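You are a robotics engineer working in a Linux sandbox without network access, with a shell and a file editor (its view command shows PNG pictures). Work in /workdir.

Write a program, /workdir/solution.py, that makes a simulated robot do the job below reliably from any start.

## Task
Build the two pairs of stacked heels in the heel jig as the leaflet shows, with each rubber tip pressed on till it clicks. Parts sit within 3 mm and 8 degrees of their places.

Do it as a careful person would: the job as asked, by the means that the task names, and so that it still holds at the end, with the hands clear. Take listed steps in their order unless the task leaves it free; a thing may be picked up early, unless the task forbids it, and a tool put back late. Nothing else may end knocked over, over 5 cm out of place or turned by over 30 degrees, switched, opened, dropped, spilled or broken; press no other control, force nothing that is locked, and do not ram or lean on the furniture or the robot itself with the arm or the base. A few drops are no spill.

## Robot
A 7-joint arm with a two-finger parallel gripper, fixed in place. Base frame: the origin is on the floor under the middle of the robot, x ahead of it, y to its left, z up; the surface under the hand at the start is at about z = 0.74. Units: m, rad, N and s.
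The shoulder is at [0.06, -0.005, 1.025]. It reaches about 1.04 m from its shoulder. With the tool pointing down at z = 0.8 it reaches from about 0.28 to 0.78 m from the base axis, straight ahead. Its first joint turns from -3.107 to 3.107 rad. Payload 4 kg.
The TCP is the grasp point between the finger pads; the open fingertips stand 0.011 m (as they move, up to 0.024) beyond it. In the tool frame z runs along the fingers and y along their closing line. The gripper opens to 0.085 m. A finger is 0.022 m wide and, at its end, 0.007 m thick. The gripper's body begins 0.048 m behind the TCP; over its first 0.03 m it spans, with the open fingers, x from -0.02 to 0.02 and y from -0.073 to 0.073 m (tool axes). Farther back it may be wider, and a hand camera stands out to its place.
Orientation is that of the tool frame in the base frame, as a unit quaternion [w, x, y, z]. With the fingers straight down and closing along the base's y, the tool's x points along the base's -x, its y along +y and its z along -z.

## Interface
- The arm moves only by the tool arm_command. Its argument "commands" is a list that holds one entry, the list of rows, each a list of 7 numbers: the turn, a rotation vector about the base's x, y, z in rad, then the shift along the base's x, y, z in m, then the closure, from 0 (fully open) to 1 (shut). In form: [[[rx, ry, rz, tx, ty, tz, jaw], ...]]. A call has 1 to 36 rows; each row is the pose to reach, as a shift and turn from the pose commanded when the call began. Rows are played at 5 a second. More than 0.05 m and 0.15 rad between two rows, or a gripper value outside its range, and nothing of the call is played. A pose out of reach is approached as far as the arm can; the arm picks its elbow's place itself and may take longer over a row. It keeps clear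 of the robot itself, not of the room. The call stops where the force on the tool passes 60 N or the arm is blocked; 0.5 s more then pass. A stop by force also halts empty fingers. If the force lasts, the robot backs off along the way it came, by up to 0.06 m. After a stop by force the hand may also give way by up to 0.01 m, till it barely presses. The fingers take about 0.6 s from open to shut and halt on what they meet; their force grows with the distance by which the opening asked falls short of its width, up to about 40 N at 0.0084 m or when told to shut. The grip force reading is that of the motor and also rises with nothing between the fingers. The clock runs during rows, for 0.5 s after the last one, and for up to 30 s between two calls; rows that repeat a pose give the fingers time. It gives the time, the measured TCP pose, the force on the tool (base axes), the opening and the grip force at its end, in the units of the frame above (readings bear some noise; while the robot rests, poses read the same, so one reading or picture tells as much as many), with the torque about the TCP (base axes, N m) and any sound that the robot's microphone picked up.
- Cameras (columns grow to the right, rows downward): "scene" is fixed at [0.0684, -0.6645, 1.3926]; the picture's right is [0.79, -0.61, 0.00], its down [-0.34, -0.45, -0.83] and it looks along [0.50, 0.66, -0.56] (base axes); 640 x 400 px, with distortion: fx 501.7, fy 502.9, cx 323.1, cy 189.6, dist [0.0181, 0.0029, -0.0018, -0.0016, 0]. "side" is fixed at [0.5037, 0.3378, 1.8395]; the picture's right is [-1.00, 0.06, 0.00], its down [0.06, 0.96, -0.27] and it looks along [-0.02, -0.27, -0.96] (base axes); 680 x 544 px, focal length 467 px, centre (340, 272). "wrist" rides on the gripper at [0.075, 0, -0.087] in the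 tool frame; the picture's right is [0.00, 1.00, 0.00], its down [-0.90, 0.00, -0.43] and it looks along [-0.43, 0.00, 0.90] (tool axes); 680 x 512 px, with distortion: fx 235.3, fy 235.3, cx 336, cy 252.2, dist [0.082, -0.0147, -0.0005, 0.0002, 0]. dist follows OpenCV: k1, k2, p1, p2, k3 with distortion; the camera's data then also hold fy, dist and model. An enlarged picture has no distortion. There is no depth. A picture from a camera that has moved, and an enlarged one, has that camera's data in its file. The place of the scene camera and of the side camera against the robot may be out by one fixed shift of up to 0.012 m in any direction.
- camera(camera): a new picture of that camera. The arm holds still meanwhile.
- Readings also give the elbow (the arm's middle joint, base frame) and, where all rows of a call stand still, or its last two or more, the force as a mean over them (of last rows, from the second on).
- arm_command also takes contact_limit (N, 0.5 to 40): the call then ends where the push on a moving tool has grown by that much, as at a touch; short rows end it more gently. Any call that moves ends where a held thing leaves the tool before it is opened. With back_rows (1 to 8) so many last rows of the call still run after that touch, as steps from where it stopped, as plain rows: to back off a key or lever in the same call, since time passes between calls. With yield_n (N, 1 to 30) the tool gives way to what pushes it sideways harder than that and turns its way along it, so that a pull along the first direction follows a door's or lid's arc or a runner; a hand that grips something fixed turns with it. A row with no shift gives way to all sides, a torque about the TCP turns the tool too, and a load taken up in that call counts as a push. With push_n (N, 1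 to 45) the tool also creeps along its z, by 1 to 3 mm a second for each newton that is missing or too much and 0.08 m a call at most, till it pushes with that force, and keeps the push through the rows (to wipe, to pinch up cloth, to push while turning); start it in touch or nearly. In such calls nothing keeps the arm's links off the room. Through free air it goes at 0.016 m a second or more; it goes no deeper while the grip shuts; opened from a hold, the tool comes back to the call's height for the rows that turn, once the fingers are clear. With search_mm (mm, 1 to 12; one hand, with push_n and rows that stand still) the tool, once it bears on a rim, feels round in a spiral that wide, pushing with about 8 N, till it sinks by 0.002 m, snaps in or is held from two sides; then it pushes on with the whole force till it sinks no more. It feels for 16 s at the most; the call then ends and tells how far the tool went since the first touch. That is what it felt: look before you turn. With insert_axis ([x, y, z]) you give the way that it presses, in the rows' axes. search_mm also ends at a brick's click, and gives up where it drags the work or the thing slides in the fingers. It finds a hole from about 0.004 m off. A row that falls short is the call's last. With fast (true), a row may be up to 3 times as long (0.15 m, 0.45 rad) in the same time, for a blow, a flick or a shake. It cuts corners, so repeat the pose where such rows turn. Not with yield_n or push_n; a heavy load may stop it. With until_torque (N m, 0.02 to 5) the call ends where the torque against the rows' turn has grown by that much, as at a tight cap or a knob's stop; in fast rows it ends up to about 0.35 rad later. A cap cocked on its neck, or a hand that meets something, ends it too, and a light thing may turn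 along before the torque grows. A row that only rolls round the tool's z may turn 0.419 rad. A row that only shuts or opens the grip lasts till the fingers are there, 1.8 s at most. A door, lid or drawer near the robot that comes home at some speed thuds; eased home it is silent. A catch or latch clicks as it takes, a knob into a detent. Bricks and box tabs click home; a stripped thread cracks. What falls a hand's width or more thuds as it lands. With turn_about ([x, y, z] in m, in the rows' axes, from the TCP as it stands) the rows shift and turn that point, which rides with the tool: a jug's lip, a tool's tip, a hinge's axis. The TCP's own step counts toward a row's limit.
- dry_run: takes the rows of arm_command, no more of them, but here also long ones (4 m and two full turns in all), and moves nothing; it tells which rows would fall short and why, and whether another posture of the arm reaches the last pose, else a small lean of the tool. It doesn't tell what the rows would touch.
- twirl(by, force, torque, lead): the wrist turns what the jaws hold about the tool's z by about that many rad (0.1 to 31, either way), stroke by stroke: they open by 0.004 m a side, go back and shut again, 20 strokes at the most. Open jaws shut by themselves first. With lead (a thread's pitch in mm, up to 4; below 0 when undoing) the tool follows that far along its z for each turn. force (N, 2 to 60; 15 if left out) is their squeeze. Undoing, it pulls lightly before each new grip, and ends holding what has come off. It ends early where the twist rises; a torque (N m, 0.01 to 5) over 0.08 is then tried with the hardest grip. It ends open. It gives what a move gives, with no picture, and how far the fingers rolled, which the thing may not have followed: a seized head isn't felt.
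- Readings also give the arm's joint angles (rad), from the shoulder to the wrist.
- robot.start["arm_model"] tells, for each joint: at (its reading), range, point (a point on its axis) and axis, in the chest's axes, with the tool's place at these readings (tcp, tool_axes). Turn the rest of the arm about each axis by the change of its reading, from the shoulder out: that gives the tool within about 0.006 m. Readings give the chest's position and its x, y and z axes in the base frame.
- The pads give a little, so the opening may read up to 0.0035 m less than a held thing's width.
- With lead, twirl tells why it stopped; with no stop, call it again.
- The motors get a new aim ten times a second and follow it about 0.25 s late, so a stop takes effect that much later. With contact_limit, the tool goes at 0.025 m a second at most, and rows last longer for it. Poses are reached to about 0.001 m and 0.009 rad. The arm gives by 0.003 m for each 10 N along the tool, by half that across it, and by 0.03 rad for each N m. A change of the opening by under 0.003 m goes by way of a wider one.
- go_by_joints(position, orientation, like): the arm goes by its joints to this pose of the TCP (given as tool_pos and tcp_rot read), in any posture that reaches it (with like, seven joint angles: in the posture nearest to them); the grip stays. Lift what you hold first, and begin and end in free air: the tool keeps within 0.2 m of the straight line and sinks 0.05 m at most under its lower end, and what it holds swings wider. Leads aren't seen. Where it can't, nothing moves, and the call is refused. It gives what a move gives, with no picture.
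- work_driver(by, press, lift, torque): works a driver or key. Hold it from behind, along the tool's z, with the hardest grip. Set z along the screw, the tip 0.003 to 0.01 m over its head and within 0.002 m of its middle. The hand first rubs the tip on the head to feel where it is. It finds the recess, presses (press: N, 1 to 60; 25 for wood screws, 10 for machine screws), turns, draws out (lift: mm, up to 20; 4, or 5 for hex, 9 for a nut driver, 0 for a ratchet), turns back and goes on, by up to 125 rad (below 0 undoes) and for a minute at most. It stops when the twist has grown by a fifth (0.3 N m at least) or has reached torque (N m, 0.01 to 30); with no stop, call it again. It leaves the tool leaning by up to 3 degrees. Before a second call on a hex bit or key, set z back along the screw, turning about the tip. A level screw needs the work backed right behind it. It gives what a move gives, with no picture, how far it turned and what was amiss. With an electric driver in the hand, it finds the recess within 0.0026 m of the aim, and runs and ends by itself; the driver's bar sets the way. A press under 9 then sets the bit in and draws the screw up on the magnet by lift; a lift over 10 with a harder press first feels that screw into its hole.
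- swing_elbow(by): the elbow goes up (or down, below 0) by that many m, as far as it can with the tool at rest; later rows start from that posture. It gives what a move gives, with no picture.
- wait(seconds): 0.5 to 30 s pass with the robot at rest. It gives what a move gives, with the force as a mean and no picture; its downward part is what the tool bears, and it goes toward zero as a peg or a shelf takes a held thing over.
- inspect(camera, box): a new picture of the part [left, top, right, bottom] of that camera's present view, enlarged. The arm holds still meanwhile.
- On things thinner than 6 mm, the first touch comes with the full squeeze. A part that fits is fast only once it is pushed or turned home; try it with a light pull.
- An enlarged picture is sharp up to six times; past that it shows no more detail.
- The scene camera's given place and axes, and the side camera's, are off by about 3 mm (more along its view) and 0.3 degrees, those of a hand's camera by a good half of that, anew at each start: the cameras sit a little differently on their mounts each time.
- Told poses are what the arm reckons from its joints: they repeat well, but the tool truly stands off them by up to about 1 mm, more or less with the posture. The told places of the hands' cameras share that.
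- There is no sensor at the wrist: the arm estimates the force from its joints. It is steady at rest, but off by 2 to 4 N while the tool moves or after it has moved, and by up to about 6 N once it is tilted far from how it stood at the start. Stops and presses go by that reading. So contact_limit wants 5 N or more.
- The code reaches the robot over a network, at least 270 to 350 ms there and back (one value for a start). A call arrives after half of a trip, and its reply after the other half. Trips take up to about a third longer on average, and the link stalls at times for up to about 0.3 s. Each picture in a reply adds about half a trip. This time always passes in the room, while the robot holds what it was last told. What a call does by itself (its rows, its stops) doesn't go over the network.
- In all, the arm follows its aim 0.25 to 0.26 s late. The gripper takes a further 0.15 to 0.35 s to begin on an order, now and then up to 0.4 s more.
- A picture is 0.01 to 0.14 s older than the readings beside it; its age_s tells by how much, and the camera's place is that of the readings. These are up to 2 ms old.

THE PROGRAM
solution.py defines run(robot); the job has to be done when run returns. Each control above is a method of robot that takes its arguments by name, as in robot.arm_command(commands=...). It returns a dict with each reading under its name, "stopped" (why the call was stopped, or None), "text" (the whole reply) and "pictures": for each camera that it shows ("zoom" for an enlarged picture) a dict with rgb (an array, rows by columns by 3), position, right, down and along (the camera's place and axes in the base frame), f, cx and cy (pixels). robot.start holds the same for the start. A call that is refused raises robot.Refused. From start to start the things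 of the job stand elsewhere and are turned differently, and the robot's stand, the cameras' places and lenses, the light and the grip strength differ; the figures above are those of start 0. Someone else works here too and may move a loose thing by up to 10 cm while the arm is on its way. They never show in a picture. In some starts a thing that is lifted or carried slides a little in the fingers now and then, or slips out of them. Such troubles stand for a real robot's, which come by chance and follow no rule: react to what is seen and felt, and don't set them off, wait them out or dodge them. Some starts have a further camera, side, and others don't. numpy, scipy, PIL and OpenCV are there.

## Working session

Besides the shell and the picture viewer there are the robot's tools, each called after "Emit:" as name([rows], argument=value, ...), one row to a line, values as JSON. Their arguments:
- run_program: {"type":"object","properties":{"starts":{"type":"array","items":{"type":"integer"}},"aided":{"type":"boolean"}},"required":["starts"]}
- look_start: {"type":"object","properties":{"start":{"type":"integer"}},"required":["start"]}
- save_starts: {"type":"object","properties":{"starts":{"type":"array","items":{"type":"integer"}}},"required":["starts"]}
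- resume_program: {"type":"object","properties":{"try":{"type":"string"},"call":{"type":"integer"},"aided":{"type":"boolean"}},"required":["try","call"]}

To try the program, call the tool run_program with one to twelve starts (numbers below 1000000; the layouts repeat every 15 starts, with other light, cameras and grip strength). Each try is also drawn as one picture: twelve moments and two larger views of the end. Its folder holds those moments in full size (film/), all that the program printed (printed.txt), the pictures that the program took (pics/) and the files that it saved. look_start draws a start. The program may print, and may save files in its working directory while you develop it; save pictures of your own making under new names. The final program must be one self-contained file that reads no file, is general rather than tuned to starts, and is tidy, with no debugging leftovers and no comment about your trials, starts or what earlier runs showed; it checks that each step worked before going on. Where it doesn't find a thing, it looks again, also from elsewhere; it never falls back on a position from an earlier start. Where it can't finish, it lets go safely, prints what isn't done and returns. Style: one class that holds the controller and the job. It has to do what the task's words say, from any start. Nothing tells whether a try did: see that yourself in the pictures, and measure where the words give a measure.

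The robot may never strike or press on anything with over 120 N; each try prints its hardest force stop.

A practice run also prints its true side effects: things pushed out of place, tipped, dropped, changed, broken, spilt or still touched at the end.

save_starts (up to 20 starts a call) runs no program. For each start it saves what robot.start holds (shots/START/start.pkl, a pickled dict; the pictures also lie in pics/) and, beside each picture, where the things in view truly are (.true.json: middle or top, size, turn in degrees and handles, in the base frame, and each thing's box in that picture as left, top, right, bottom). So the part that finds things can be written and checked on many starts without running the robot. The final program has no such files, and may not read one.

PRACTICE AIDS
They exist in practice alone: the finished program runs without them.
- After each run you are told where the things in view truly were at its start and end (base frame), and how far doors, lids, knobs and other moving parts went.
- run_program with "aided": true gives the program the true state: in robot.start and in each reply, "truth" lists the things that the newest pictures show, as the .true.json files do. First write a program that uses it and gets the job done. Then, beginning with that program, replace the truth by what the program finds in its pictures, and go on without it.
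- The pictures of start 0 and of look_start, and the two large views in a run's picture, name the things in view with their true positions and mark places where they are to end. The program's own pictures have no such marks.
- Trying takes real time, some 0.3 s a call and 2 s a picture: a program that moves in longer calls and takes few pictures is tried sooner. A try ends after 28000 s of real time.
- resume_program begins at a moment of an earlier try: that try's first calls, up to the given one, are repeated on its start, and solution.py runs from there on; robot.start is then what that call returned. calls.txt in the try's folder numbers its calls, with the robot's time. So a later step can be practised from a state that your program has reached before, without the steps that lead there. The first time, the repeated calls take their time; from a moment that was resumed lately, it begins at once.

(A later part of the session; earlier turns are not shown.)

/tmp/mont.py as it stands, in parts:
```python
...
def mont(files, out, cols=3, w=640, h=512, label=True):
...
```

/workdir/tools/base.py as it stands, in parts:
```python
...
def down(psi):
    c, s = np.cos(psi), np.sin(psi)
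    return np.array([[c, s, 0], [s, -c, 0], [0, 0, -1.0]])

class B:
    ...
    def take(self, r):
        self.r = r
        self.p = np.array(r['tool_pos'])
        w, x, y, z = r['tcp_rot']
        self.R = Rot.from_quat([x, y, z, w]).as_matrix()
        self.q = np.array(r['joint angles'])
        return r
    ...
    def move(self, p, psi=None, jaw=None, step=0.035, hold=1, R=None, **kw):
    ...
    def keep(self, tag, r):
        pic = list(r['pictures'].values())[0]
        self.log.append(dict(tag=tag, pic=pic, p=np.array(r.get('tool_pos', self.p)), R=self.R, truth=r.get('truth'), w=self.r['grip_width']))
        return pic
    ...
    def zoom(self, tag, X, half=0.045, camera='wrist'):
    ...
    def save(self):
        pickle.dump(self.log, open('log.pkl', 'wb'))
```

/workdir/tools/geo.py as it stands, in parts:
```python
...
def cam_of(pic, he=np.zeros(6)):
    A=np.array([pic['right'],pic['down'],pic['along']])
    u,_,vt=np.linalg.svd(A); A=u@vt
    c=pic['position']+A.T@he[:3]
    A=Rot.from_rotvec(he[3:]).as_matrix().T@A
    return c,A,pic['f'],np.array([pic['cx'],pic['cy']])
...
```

View /tmp/a.png

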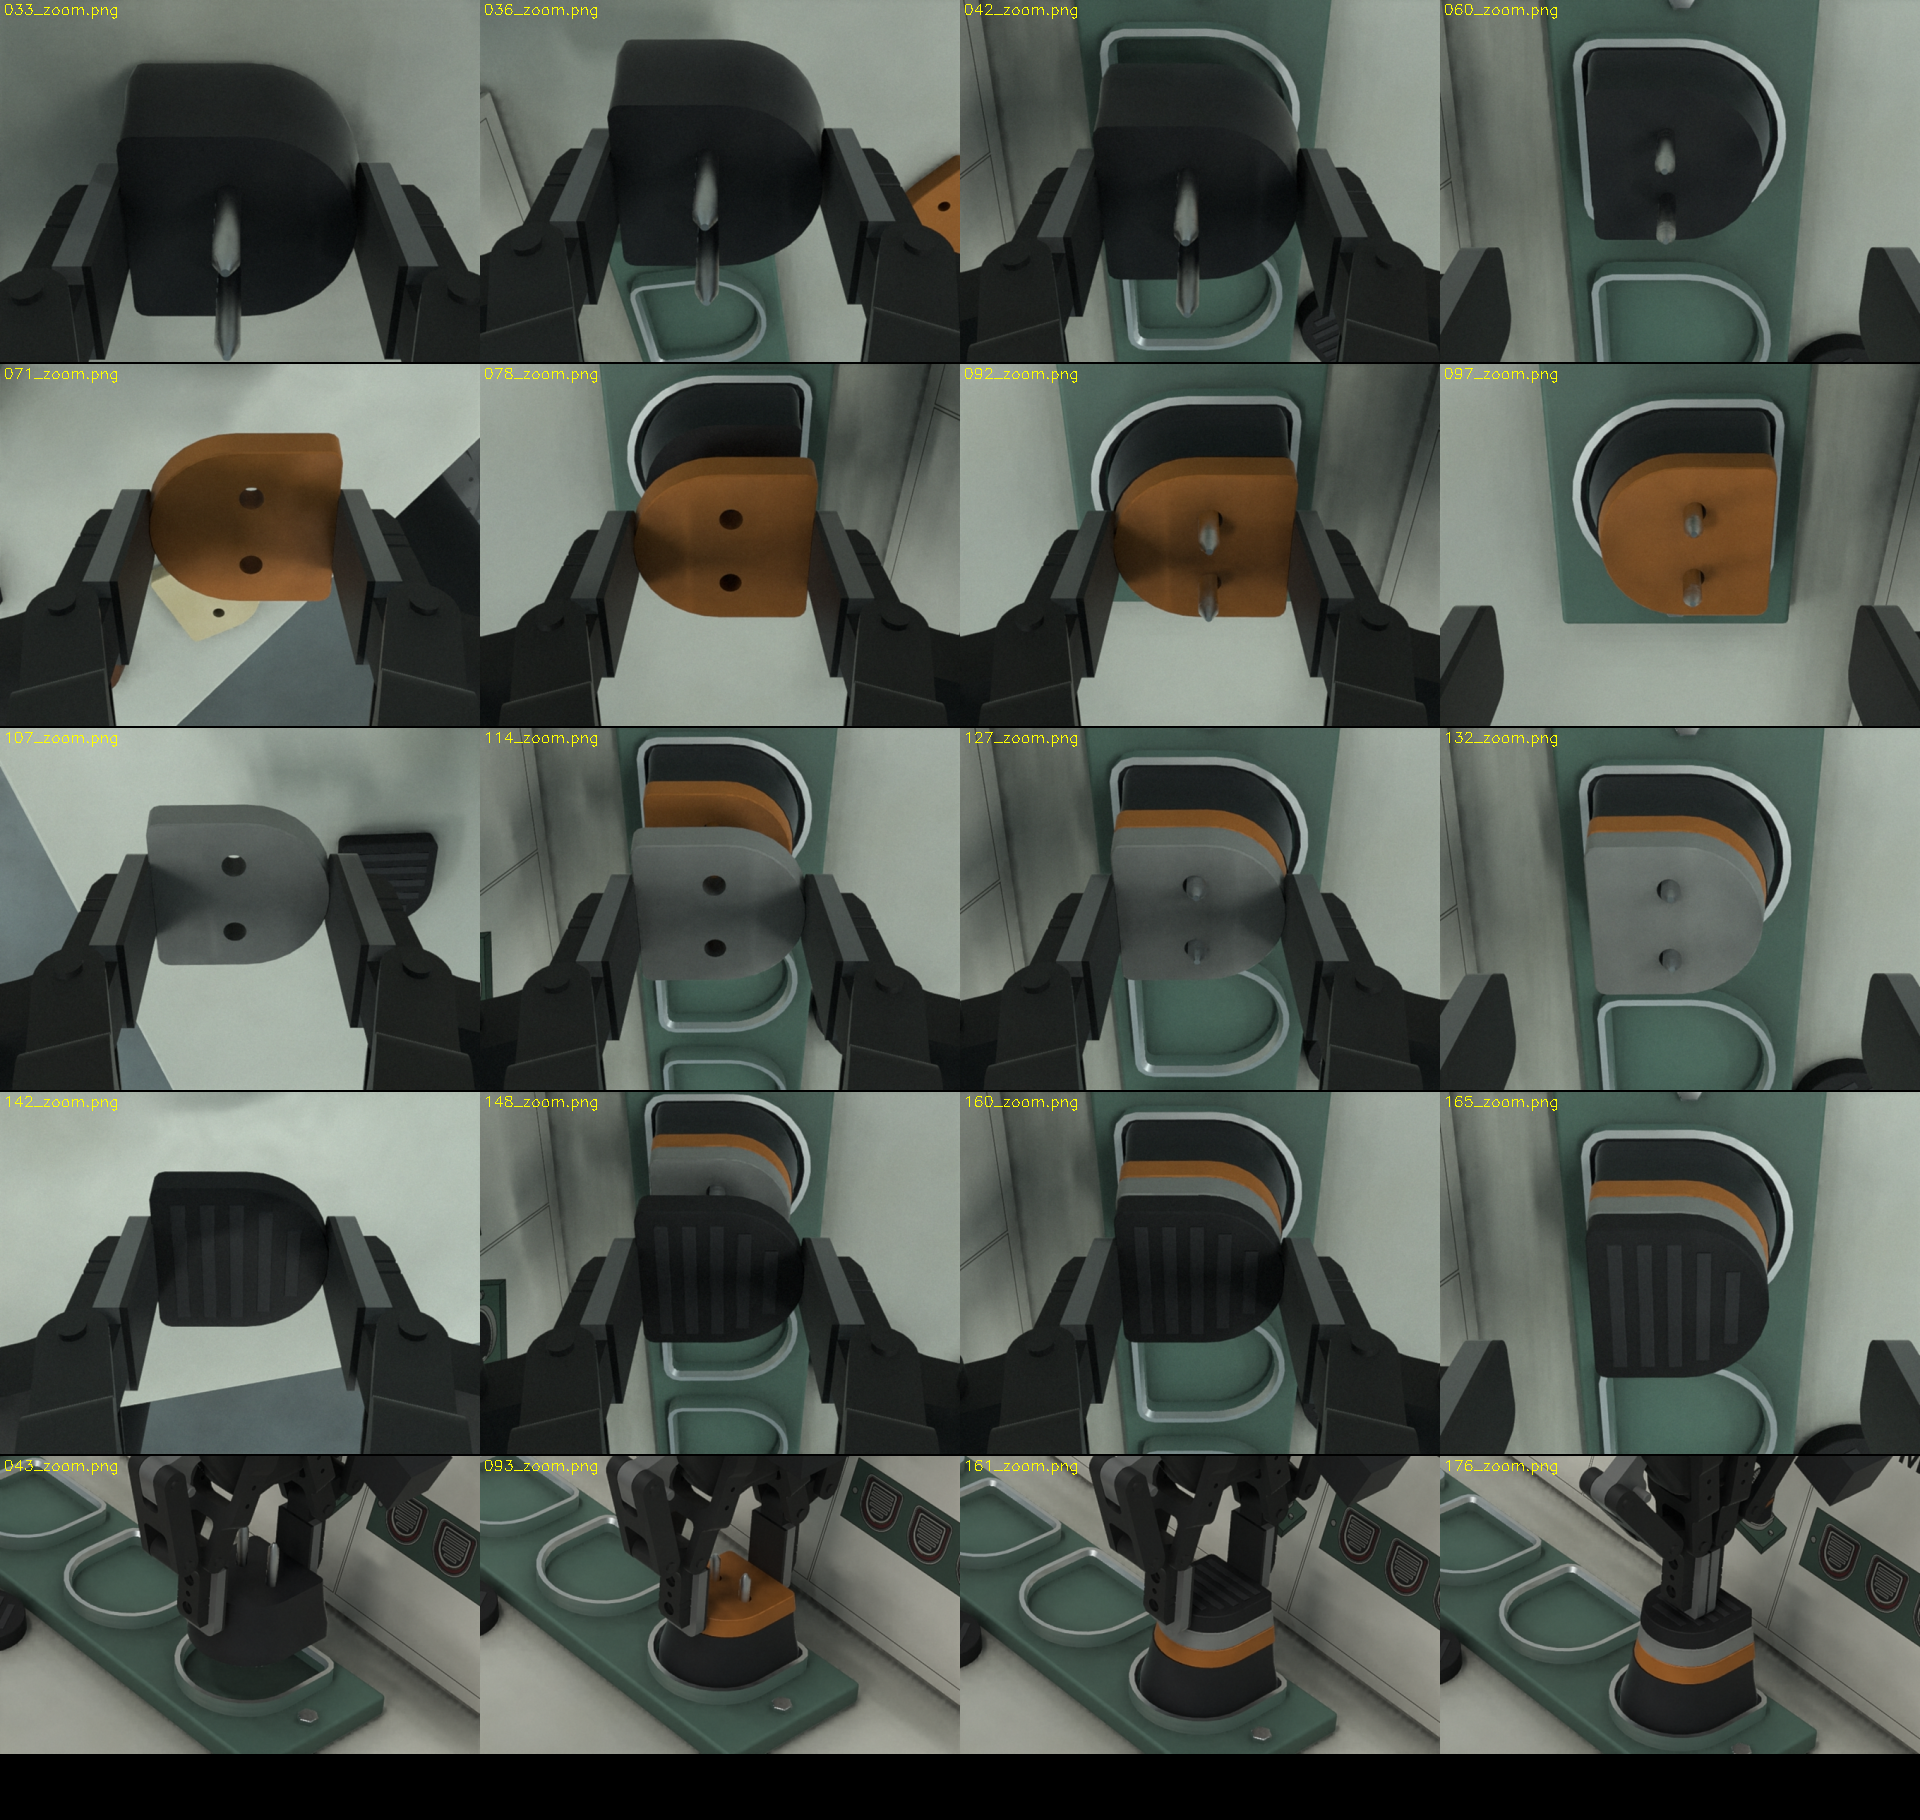

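```bash
cd /workdir; cat > /tmp/env.py <<'EOF'
import sys,json,glob; sys.path.insert(0,'tools')
from geo import *; from mont import mont
def pr(pic,X):
    c,A,f,pp=cam_of(pic); v=(X.reshape(-1,3)-c)@A.T
    K=np.array([[f,0,pp[0]],[0,pic.get('fy',f),pp[1]],[0,0,1]])
    return cv2.projectPoints(v,np.zeros(3),np.zeros(3),K,np.array(pic.get('dist',[0]*5),float))[0].reshape(X.shape[:-1]+(2,))
ims=[];J={}
for s in range(15):
    d=pickle.load(open(f'shots/{s}/start.pkl','rb'))
    best=None
    for cam in('side','scene'):
        pic=d['pictures'][cam]
        Y,X=np.meshgrid(np.arange(0.7,-0.7,-0.002),np.arange(1.05,0.2,-0.002))
        uv=pr(pic,np.stack([X,Y,X*0+0.752],-1)).astype(np.float32)
        im=cv2.remap(pic['rgb'],uv[...,0],uv[...,1],cv2.INTER_LINEAR)
        f=cv2.GaussianBlur(im.astype(float)+5,(0,0),1); g=np.log(f[...,1]/f[...,0])+0.3*np.log(f[...,1]/f[...,2]); g-=np.median(g[150:250,200:500][f[150:250,200:500,1]>np.percentile(f[150:250,200:500,1],60)])
        m=cv2.morphologyEx((g>0.2).astype(np.uint8),cv2.MORPH_CLOSE,np.ones((7,7)));m=cv2.morphologyEx(m,cv2.MORPH_OPEN,np.ones((9,9)))
        n,l,st,_=cv2.connectedComponentsWithStats(m)
        for k in range(1,n):
            (cx,cy),(w,h),a=cv2.minAreaRect(np.c_[X[l==k],Y[l==k]].astype(np.float32))
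            if w<h: w,h,a=h,w,a+90
            e=abs(w-0.36)+abs(h-0.084)
            if best is None or e<best[0]: best=(e,cx,cy,(a%180)-90,w,h,cam)
    _,cx,cy,a,w,h,cam=best;J[s]=(cx,cy,a)
    T={}
    for f in glob.glob(f'shots/{s}/pics/*.true.json'):
        for t in json.load(open(f))['things']: T[(t['name'],tuple(t['centre']))]=t
    P=np.array([t['centre'][:2] for t in T.values()]);c,sn=np.cos(np.radians(a)),np.sin(np.radians(a))
    U=(P-[cx,cy])@np.array([[c,-sn],[sn,c]]);dd=np.hypot(P[:,0]-0.06,P[:,1]+0.005)
    print(s,cam,np.round([cx,cy,a,w,h],3),'u',U[:,0].min().round(3),U[:,0].max().round(3),'v',U[:,1].min().round(3),U[:,1].max().round(3),'far',np.sort(dd[dd>0.715]).round(3), 'minv behind',np.abs(U[U[:,0]>0.03,1]).min().round(3))
    pic=d['pictures']['side']
    V,UU=np.meshgrid(np.arange(0.7,-0.7,-0.002),np.arange(0.35,-0.3,-0.002))
    uv=pr(pic,np.stack([cx+c*UU-sn*V,cy+sn*UU+c*V,V*0+0.74],-1)).astype(np.float32)
    im=cv2.remap(pic['rgb'],uv[...,0],uv[...,1],cv2.INTER_LINEAR)[...,::-1].copy()
    im[25::50,::5]=(0,255,255);im[::5,::50]=(0,255,255);ims.append(im)
json.dump(J,open('/tmp/J.json','w'))
mont(ims,'/tmp/a.png',3,660,310)
EOF
python3 /tmp/env.py
```

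```text
0 scene [0.629 0.008 0.735 0.357 0.082] u -0.179 0.149 v -0.39 0.461 far [0.718 0.796] minv behind 0.274
1 side [0.581 0.059 0.507 0.355 0.078] u -0.196 0.14 v -0.44 0.462 far [0.774] minv behind 0.316
2 scene [ 0.677 -0.036  0.     0.36   0.078] u -0.175 0.144 v -0.449 0.413 far [0.725 0.759 0.833 0.878] minv behind 0.35
3 scene [0.532 0.106 0.    0.356 0.08 ] u -0.173 0.132 v -0.394 0.457 far [] minv behind 0.279
4 side [ 0.584 -0.033  0.     0.354  0.08 ] u -0.198 0.122 v -0.426 0.439 far [] minv behind 0.234
5 scene [ 0.53  -0.042  0.     0.356  0.08 ] u -0.202 0.084 v -0.476 0.424 far [0.719] minv behind 0.264
6 scene [ 0.581 -0.041 -1.123  0.355  0.077] u -0.173 0.133 v -0.466 0.435 far [0.717] minv behind 0.32
7 scene [0.627 0.137 0.    0.29  0.074] u -0.183 0.12 v -0.502 0.403 far [0.738 0.819] minv behind 0.303
8 scene [ 0.579 -0.097  0.     0.362  0.082] u -0.164 0.116 v -0.401 0.417 far [0.762] minv behind 0.235
9 scene [0.632 0.06  0.    0.36  0.084] u -0.204 0.111 v -0.421 0.453 far [0.725 0.735 0.826] minv behind 0.319
10 scene [0.624 0.019 0.516 0.359 0.078] u -0.175 0.161 v -0.419 0.407 far [0.748 0.788] minv behind 0.27
11 scene [0.629 0.001 0.363 0.354 0.08 ] u -0.159 0.163 v -0.436 0.476 far [0.717 0.738 0.766 0.769 0.784] minv behind 0.239
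12 scene [0.58  0.016 0.347 0.356 0.078] u -0.173 0.148 v -0.424 0.448 far [0.731] minv behind 0.28
13 scene [ 0.576 -0.042 -1.138  0.357  0.078] u -0.176 0.145 v -0.464 0.424 far [0.736 0.772] minv behind 0.295
14 scene [ 0.568 -0.036 -1.169  0.357  0.074] u -0.172 0.158 v -0.331 0.427 far [0.725] minv behind 0.21
```

View /tmp/a.png

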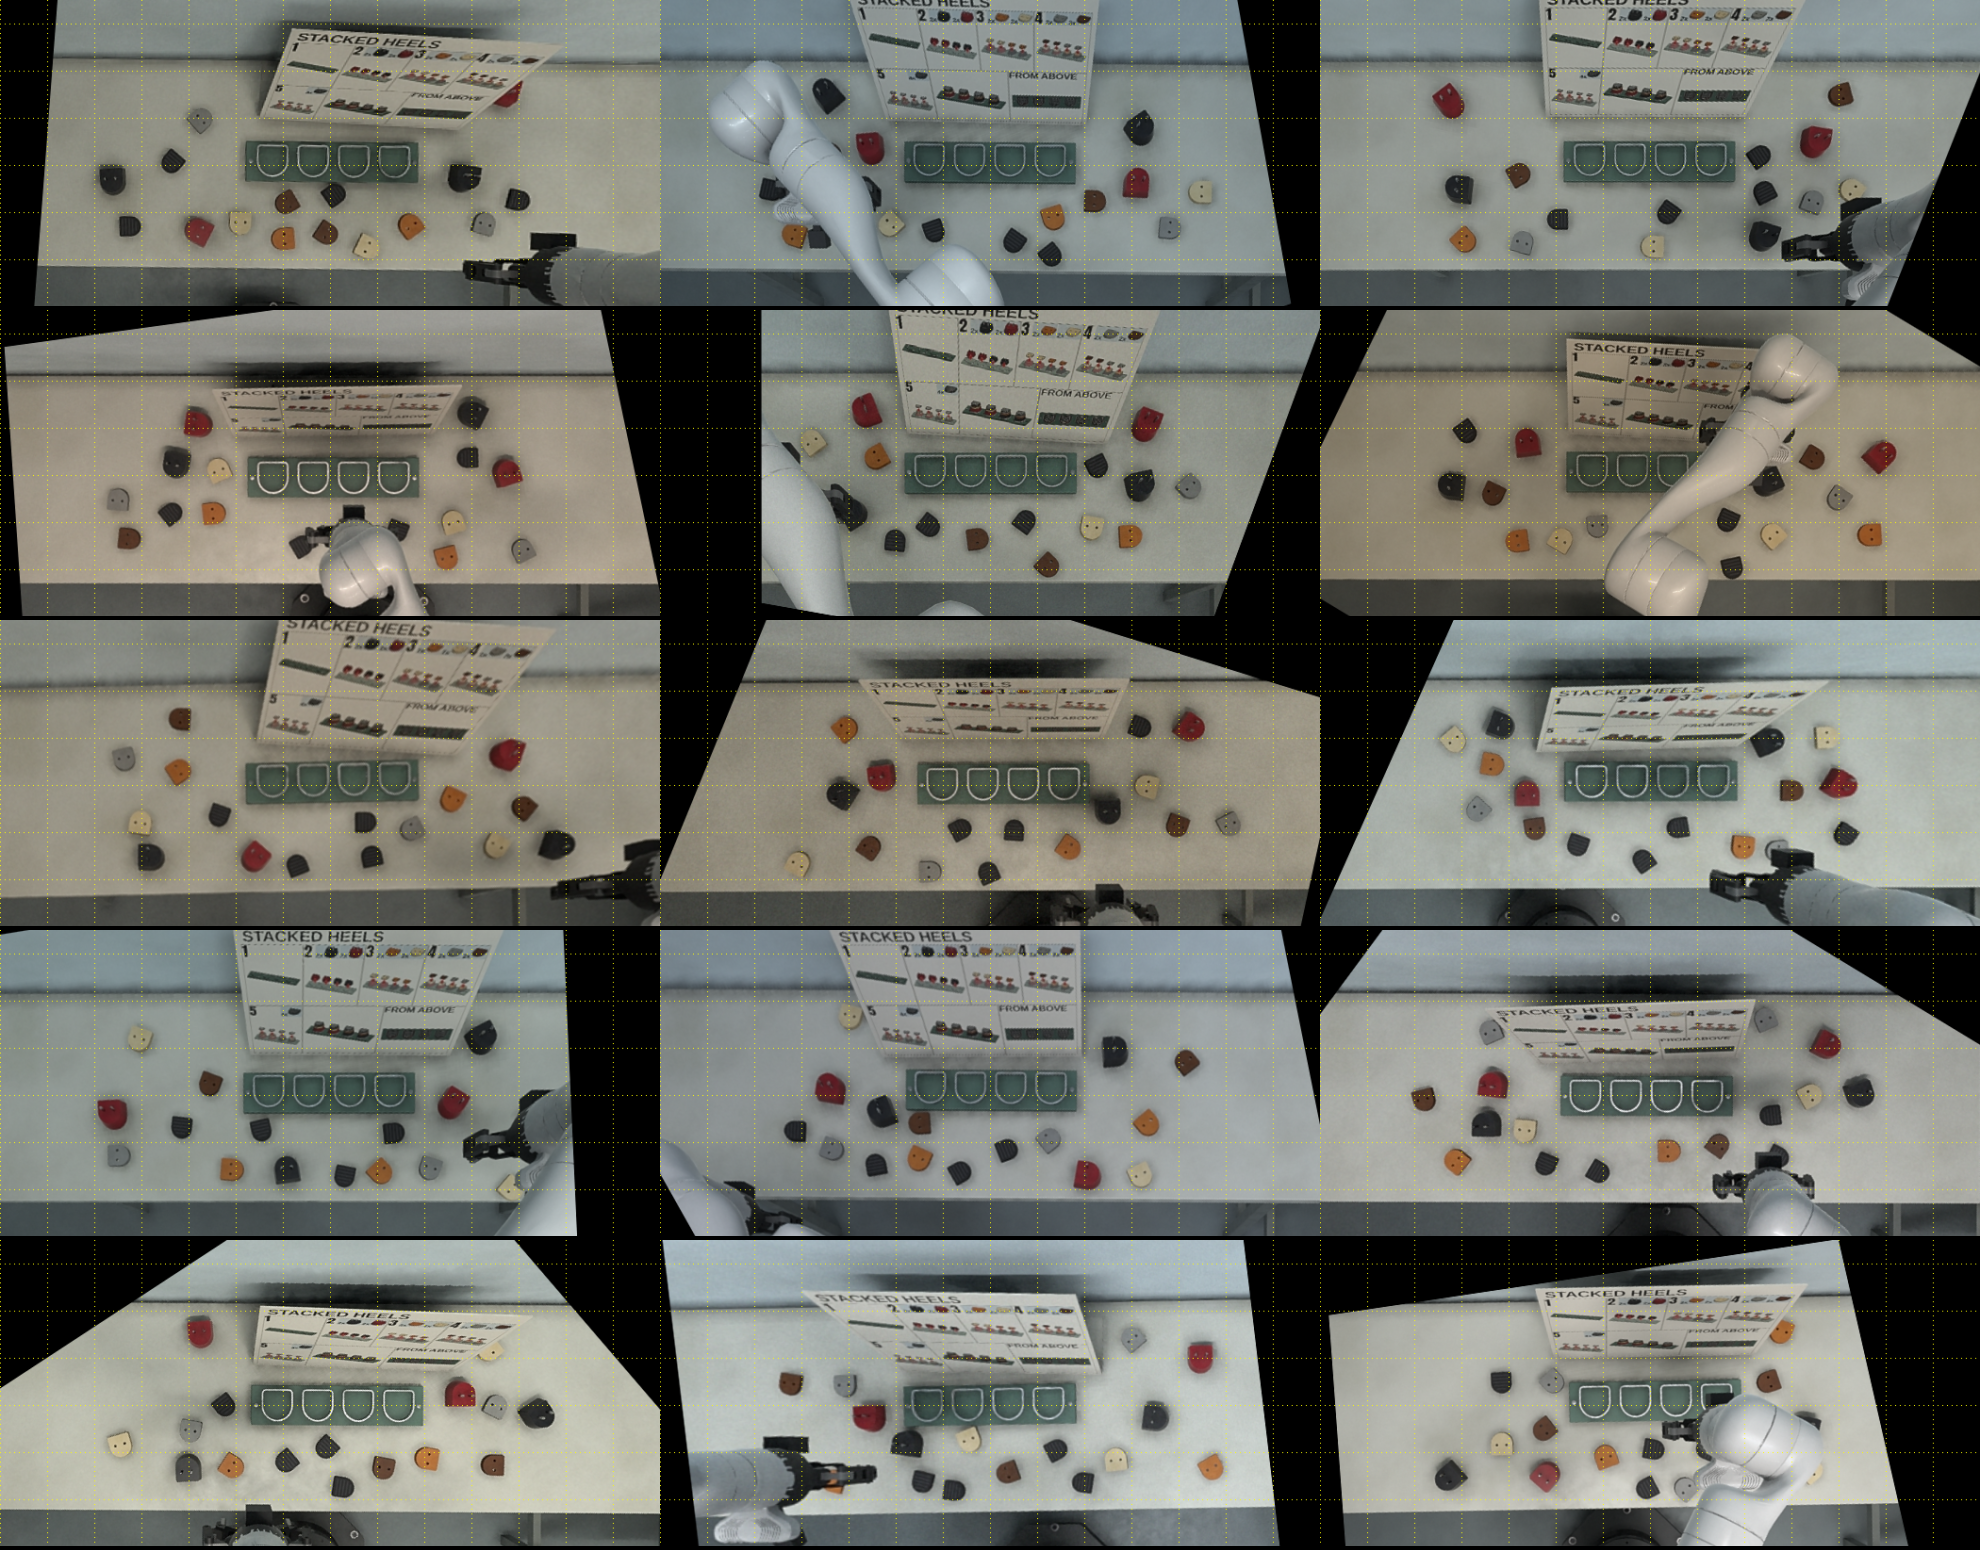

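```bash
cd /workdir; python3 - <<'EOF'
import json,pickle
J=json.load(open('/tmp/J.json'))
J['7'][1]=0.105
D={tuple(pickle.load(open(f'shots/{s}/start.pkl','rb'))['tool_pos']):[round(v,3) for v in J[str(s)][:2]] for s in range(15)}
open('/tmp/e.py','w').write('JJ='+repr(D)+'''
def pose(psi, tilt):
    return down(psi) @ Rot.from_rotvec([0, tilt, 0]).as_matrix()
def run(robot):
    b = B(robot)
    key = min(JJ, key=lambda k: np.linalg.norm(np.array(k) - b.p))
    J = np.array(JJ[key])
    s = np.sign(b.q[6])
    b.keep('start', robot.inspect(camera='wrist', box=[0, 0, 680, 512]))
    b.move([0.44, -0.05 * s, 1.08], s * np.pi / 2)
    b.keep('first', robot.inspect(camera='wrist', box=[100, 0, 580, 361]))
    def jig(s, v, z, back):
        b.move([J[0] - 0.01, J[1] + v - s * back, z], s * np.pi / 2)
        b.zoom('jig', [J[0], J[1] + v, 0.759], 0.085)
    jig(s, 0.042 * s, 0.88, 0.075); jig(s, -0.084 * s, 0.85, 0.03)
    b.move([J[0] - 0.08, J[1], 0.92], s * np.pi / 2)
    b.move([J[0] - 0.08, J[1], 0.92], -s * np.pi / 2)
    s = -s
    jig(s, 0.042 * s, 0.88, 0.075); jig(s, -0.084 * s, 0.85, 0.03)
    b.move([J[0] - 0.12, J[1] - s * 0.03, 1.05], s * np.pi / 2)
    b.keep('leaf', robot.inspect(camera='wrist', box=[0, 0, 680, 512]))
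    for u, v in ((-0.1, 0), (-0.1, 0.3), (0.06, 0.42), (-0.1, 0), (-0.1, -0.3), (0.06, -0.42)):
        X = np.array([J[0] + u, J[1] + v, 0.745])
        az = np.arctan2(X[1], X[0] - 0.06); e = np.array([np.cos(az), np.sin(az), 0])
        for al, th in ((0, 5), (5, 15), (12, 20), (20, 28), (28, 35), (35, 42)):
            c = X + 0.34 * (np.array([0, 0, np.cos(np.radians(al))]) - e * np.sin(np.radians(al)))
            R = pose(az, np.radians(th)); p = c - R @ [0.075, 0, -0.087]
            if np.linalg.norm(p - 0.31 * R[:, 2] - [0.06, 0, 1.025]) < 0.715: break
        b.move(p, az, R=R)
        if (u, v) == (-0.1, 0) and any(l['tag'] == 'survey' for l in b.log): continue
        b.keep('survey', robot.inspect(camera='wrist', box=[150, 0, 530, 286]))
    c = robot.start['pictures']['scene']['position']
    P = np.array([J[0] - 0.12, J[1], 0.86]); az = np.arctan2(P[1] - c[1], P[0] - c[0])
    if key[0] == 0.442:
        for dp, jaw in ((0, 0.25), (np.pi / 2, 0.25), (np.pi / 2, 0.0), (0, 0.0)):
            b.move(P, az + dp, jaw=jaw, hold=4)
            b.zoom('hand', P + [0, 0, 0.09], 0.13, 'scene')
    b.zoom('leafs', [J[0] + 0.13, J[1], 0.88], 0.17, 'scene')
    b.save()
''')
EOF
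cat tools/base.py /tmp/e.py > solution.py
```

```text
(no output)
```

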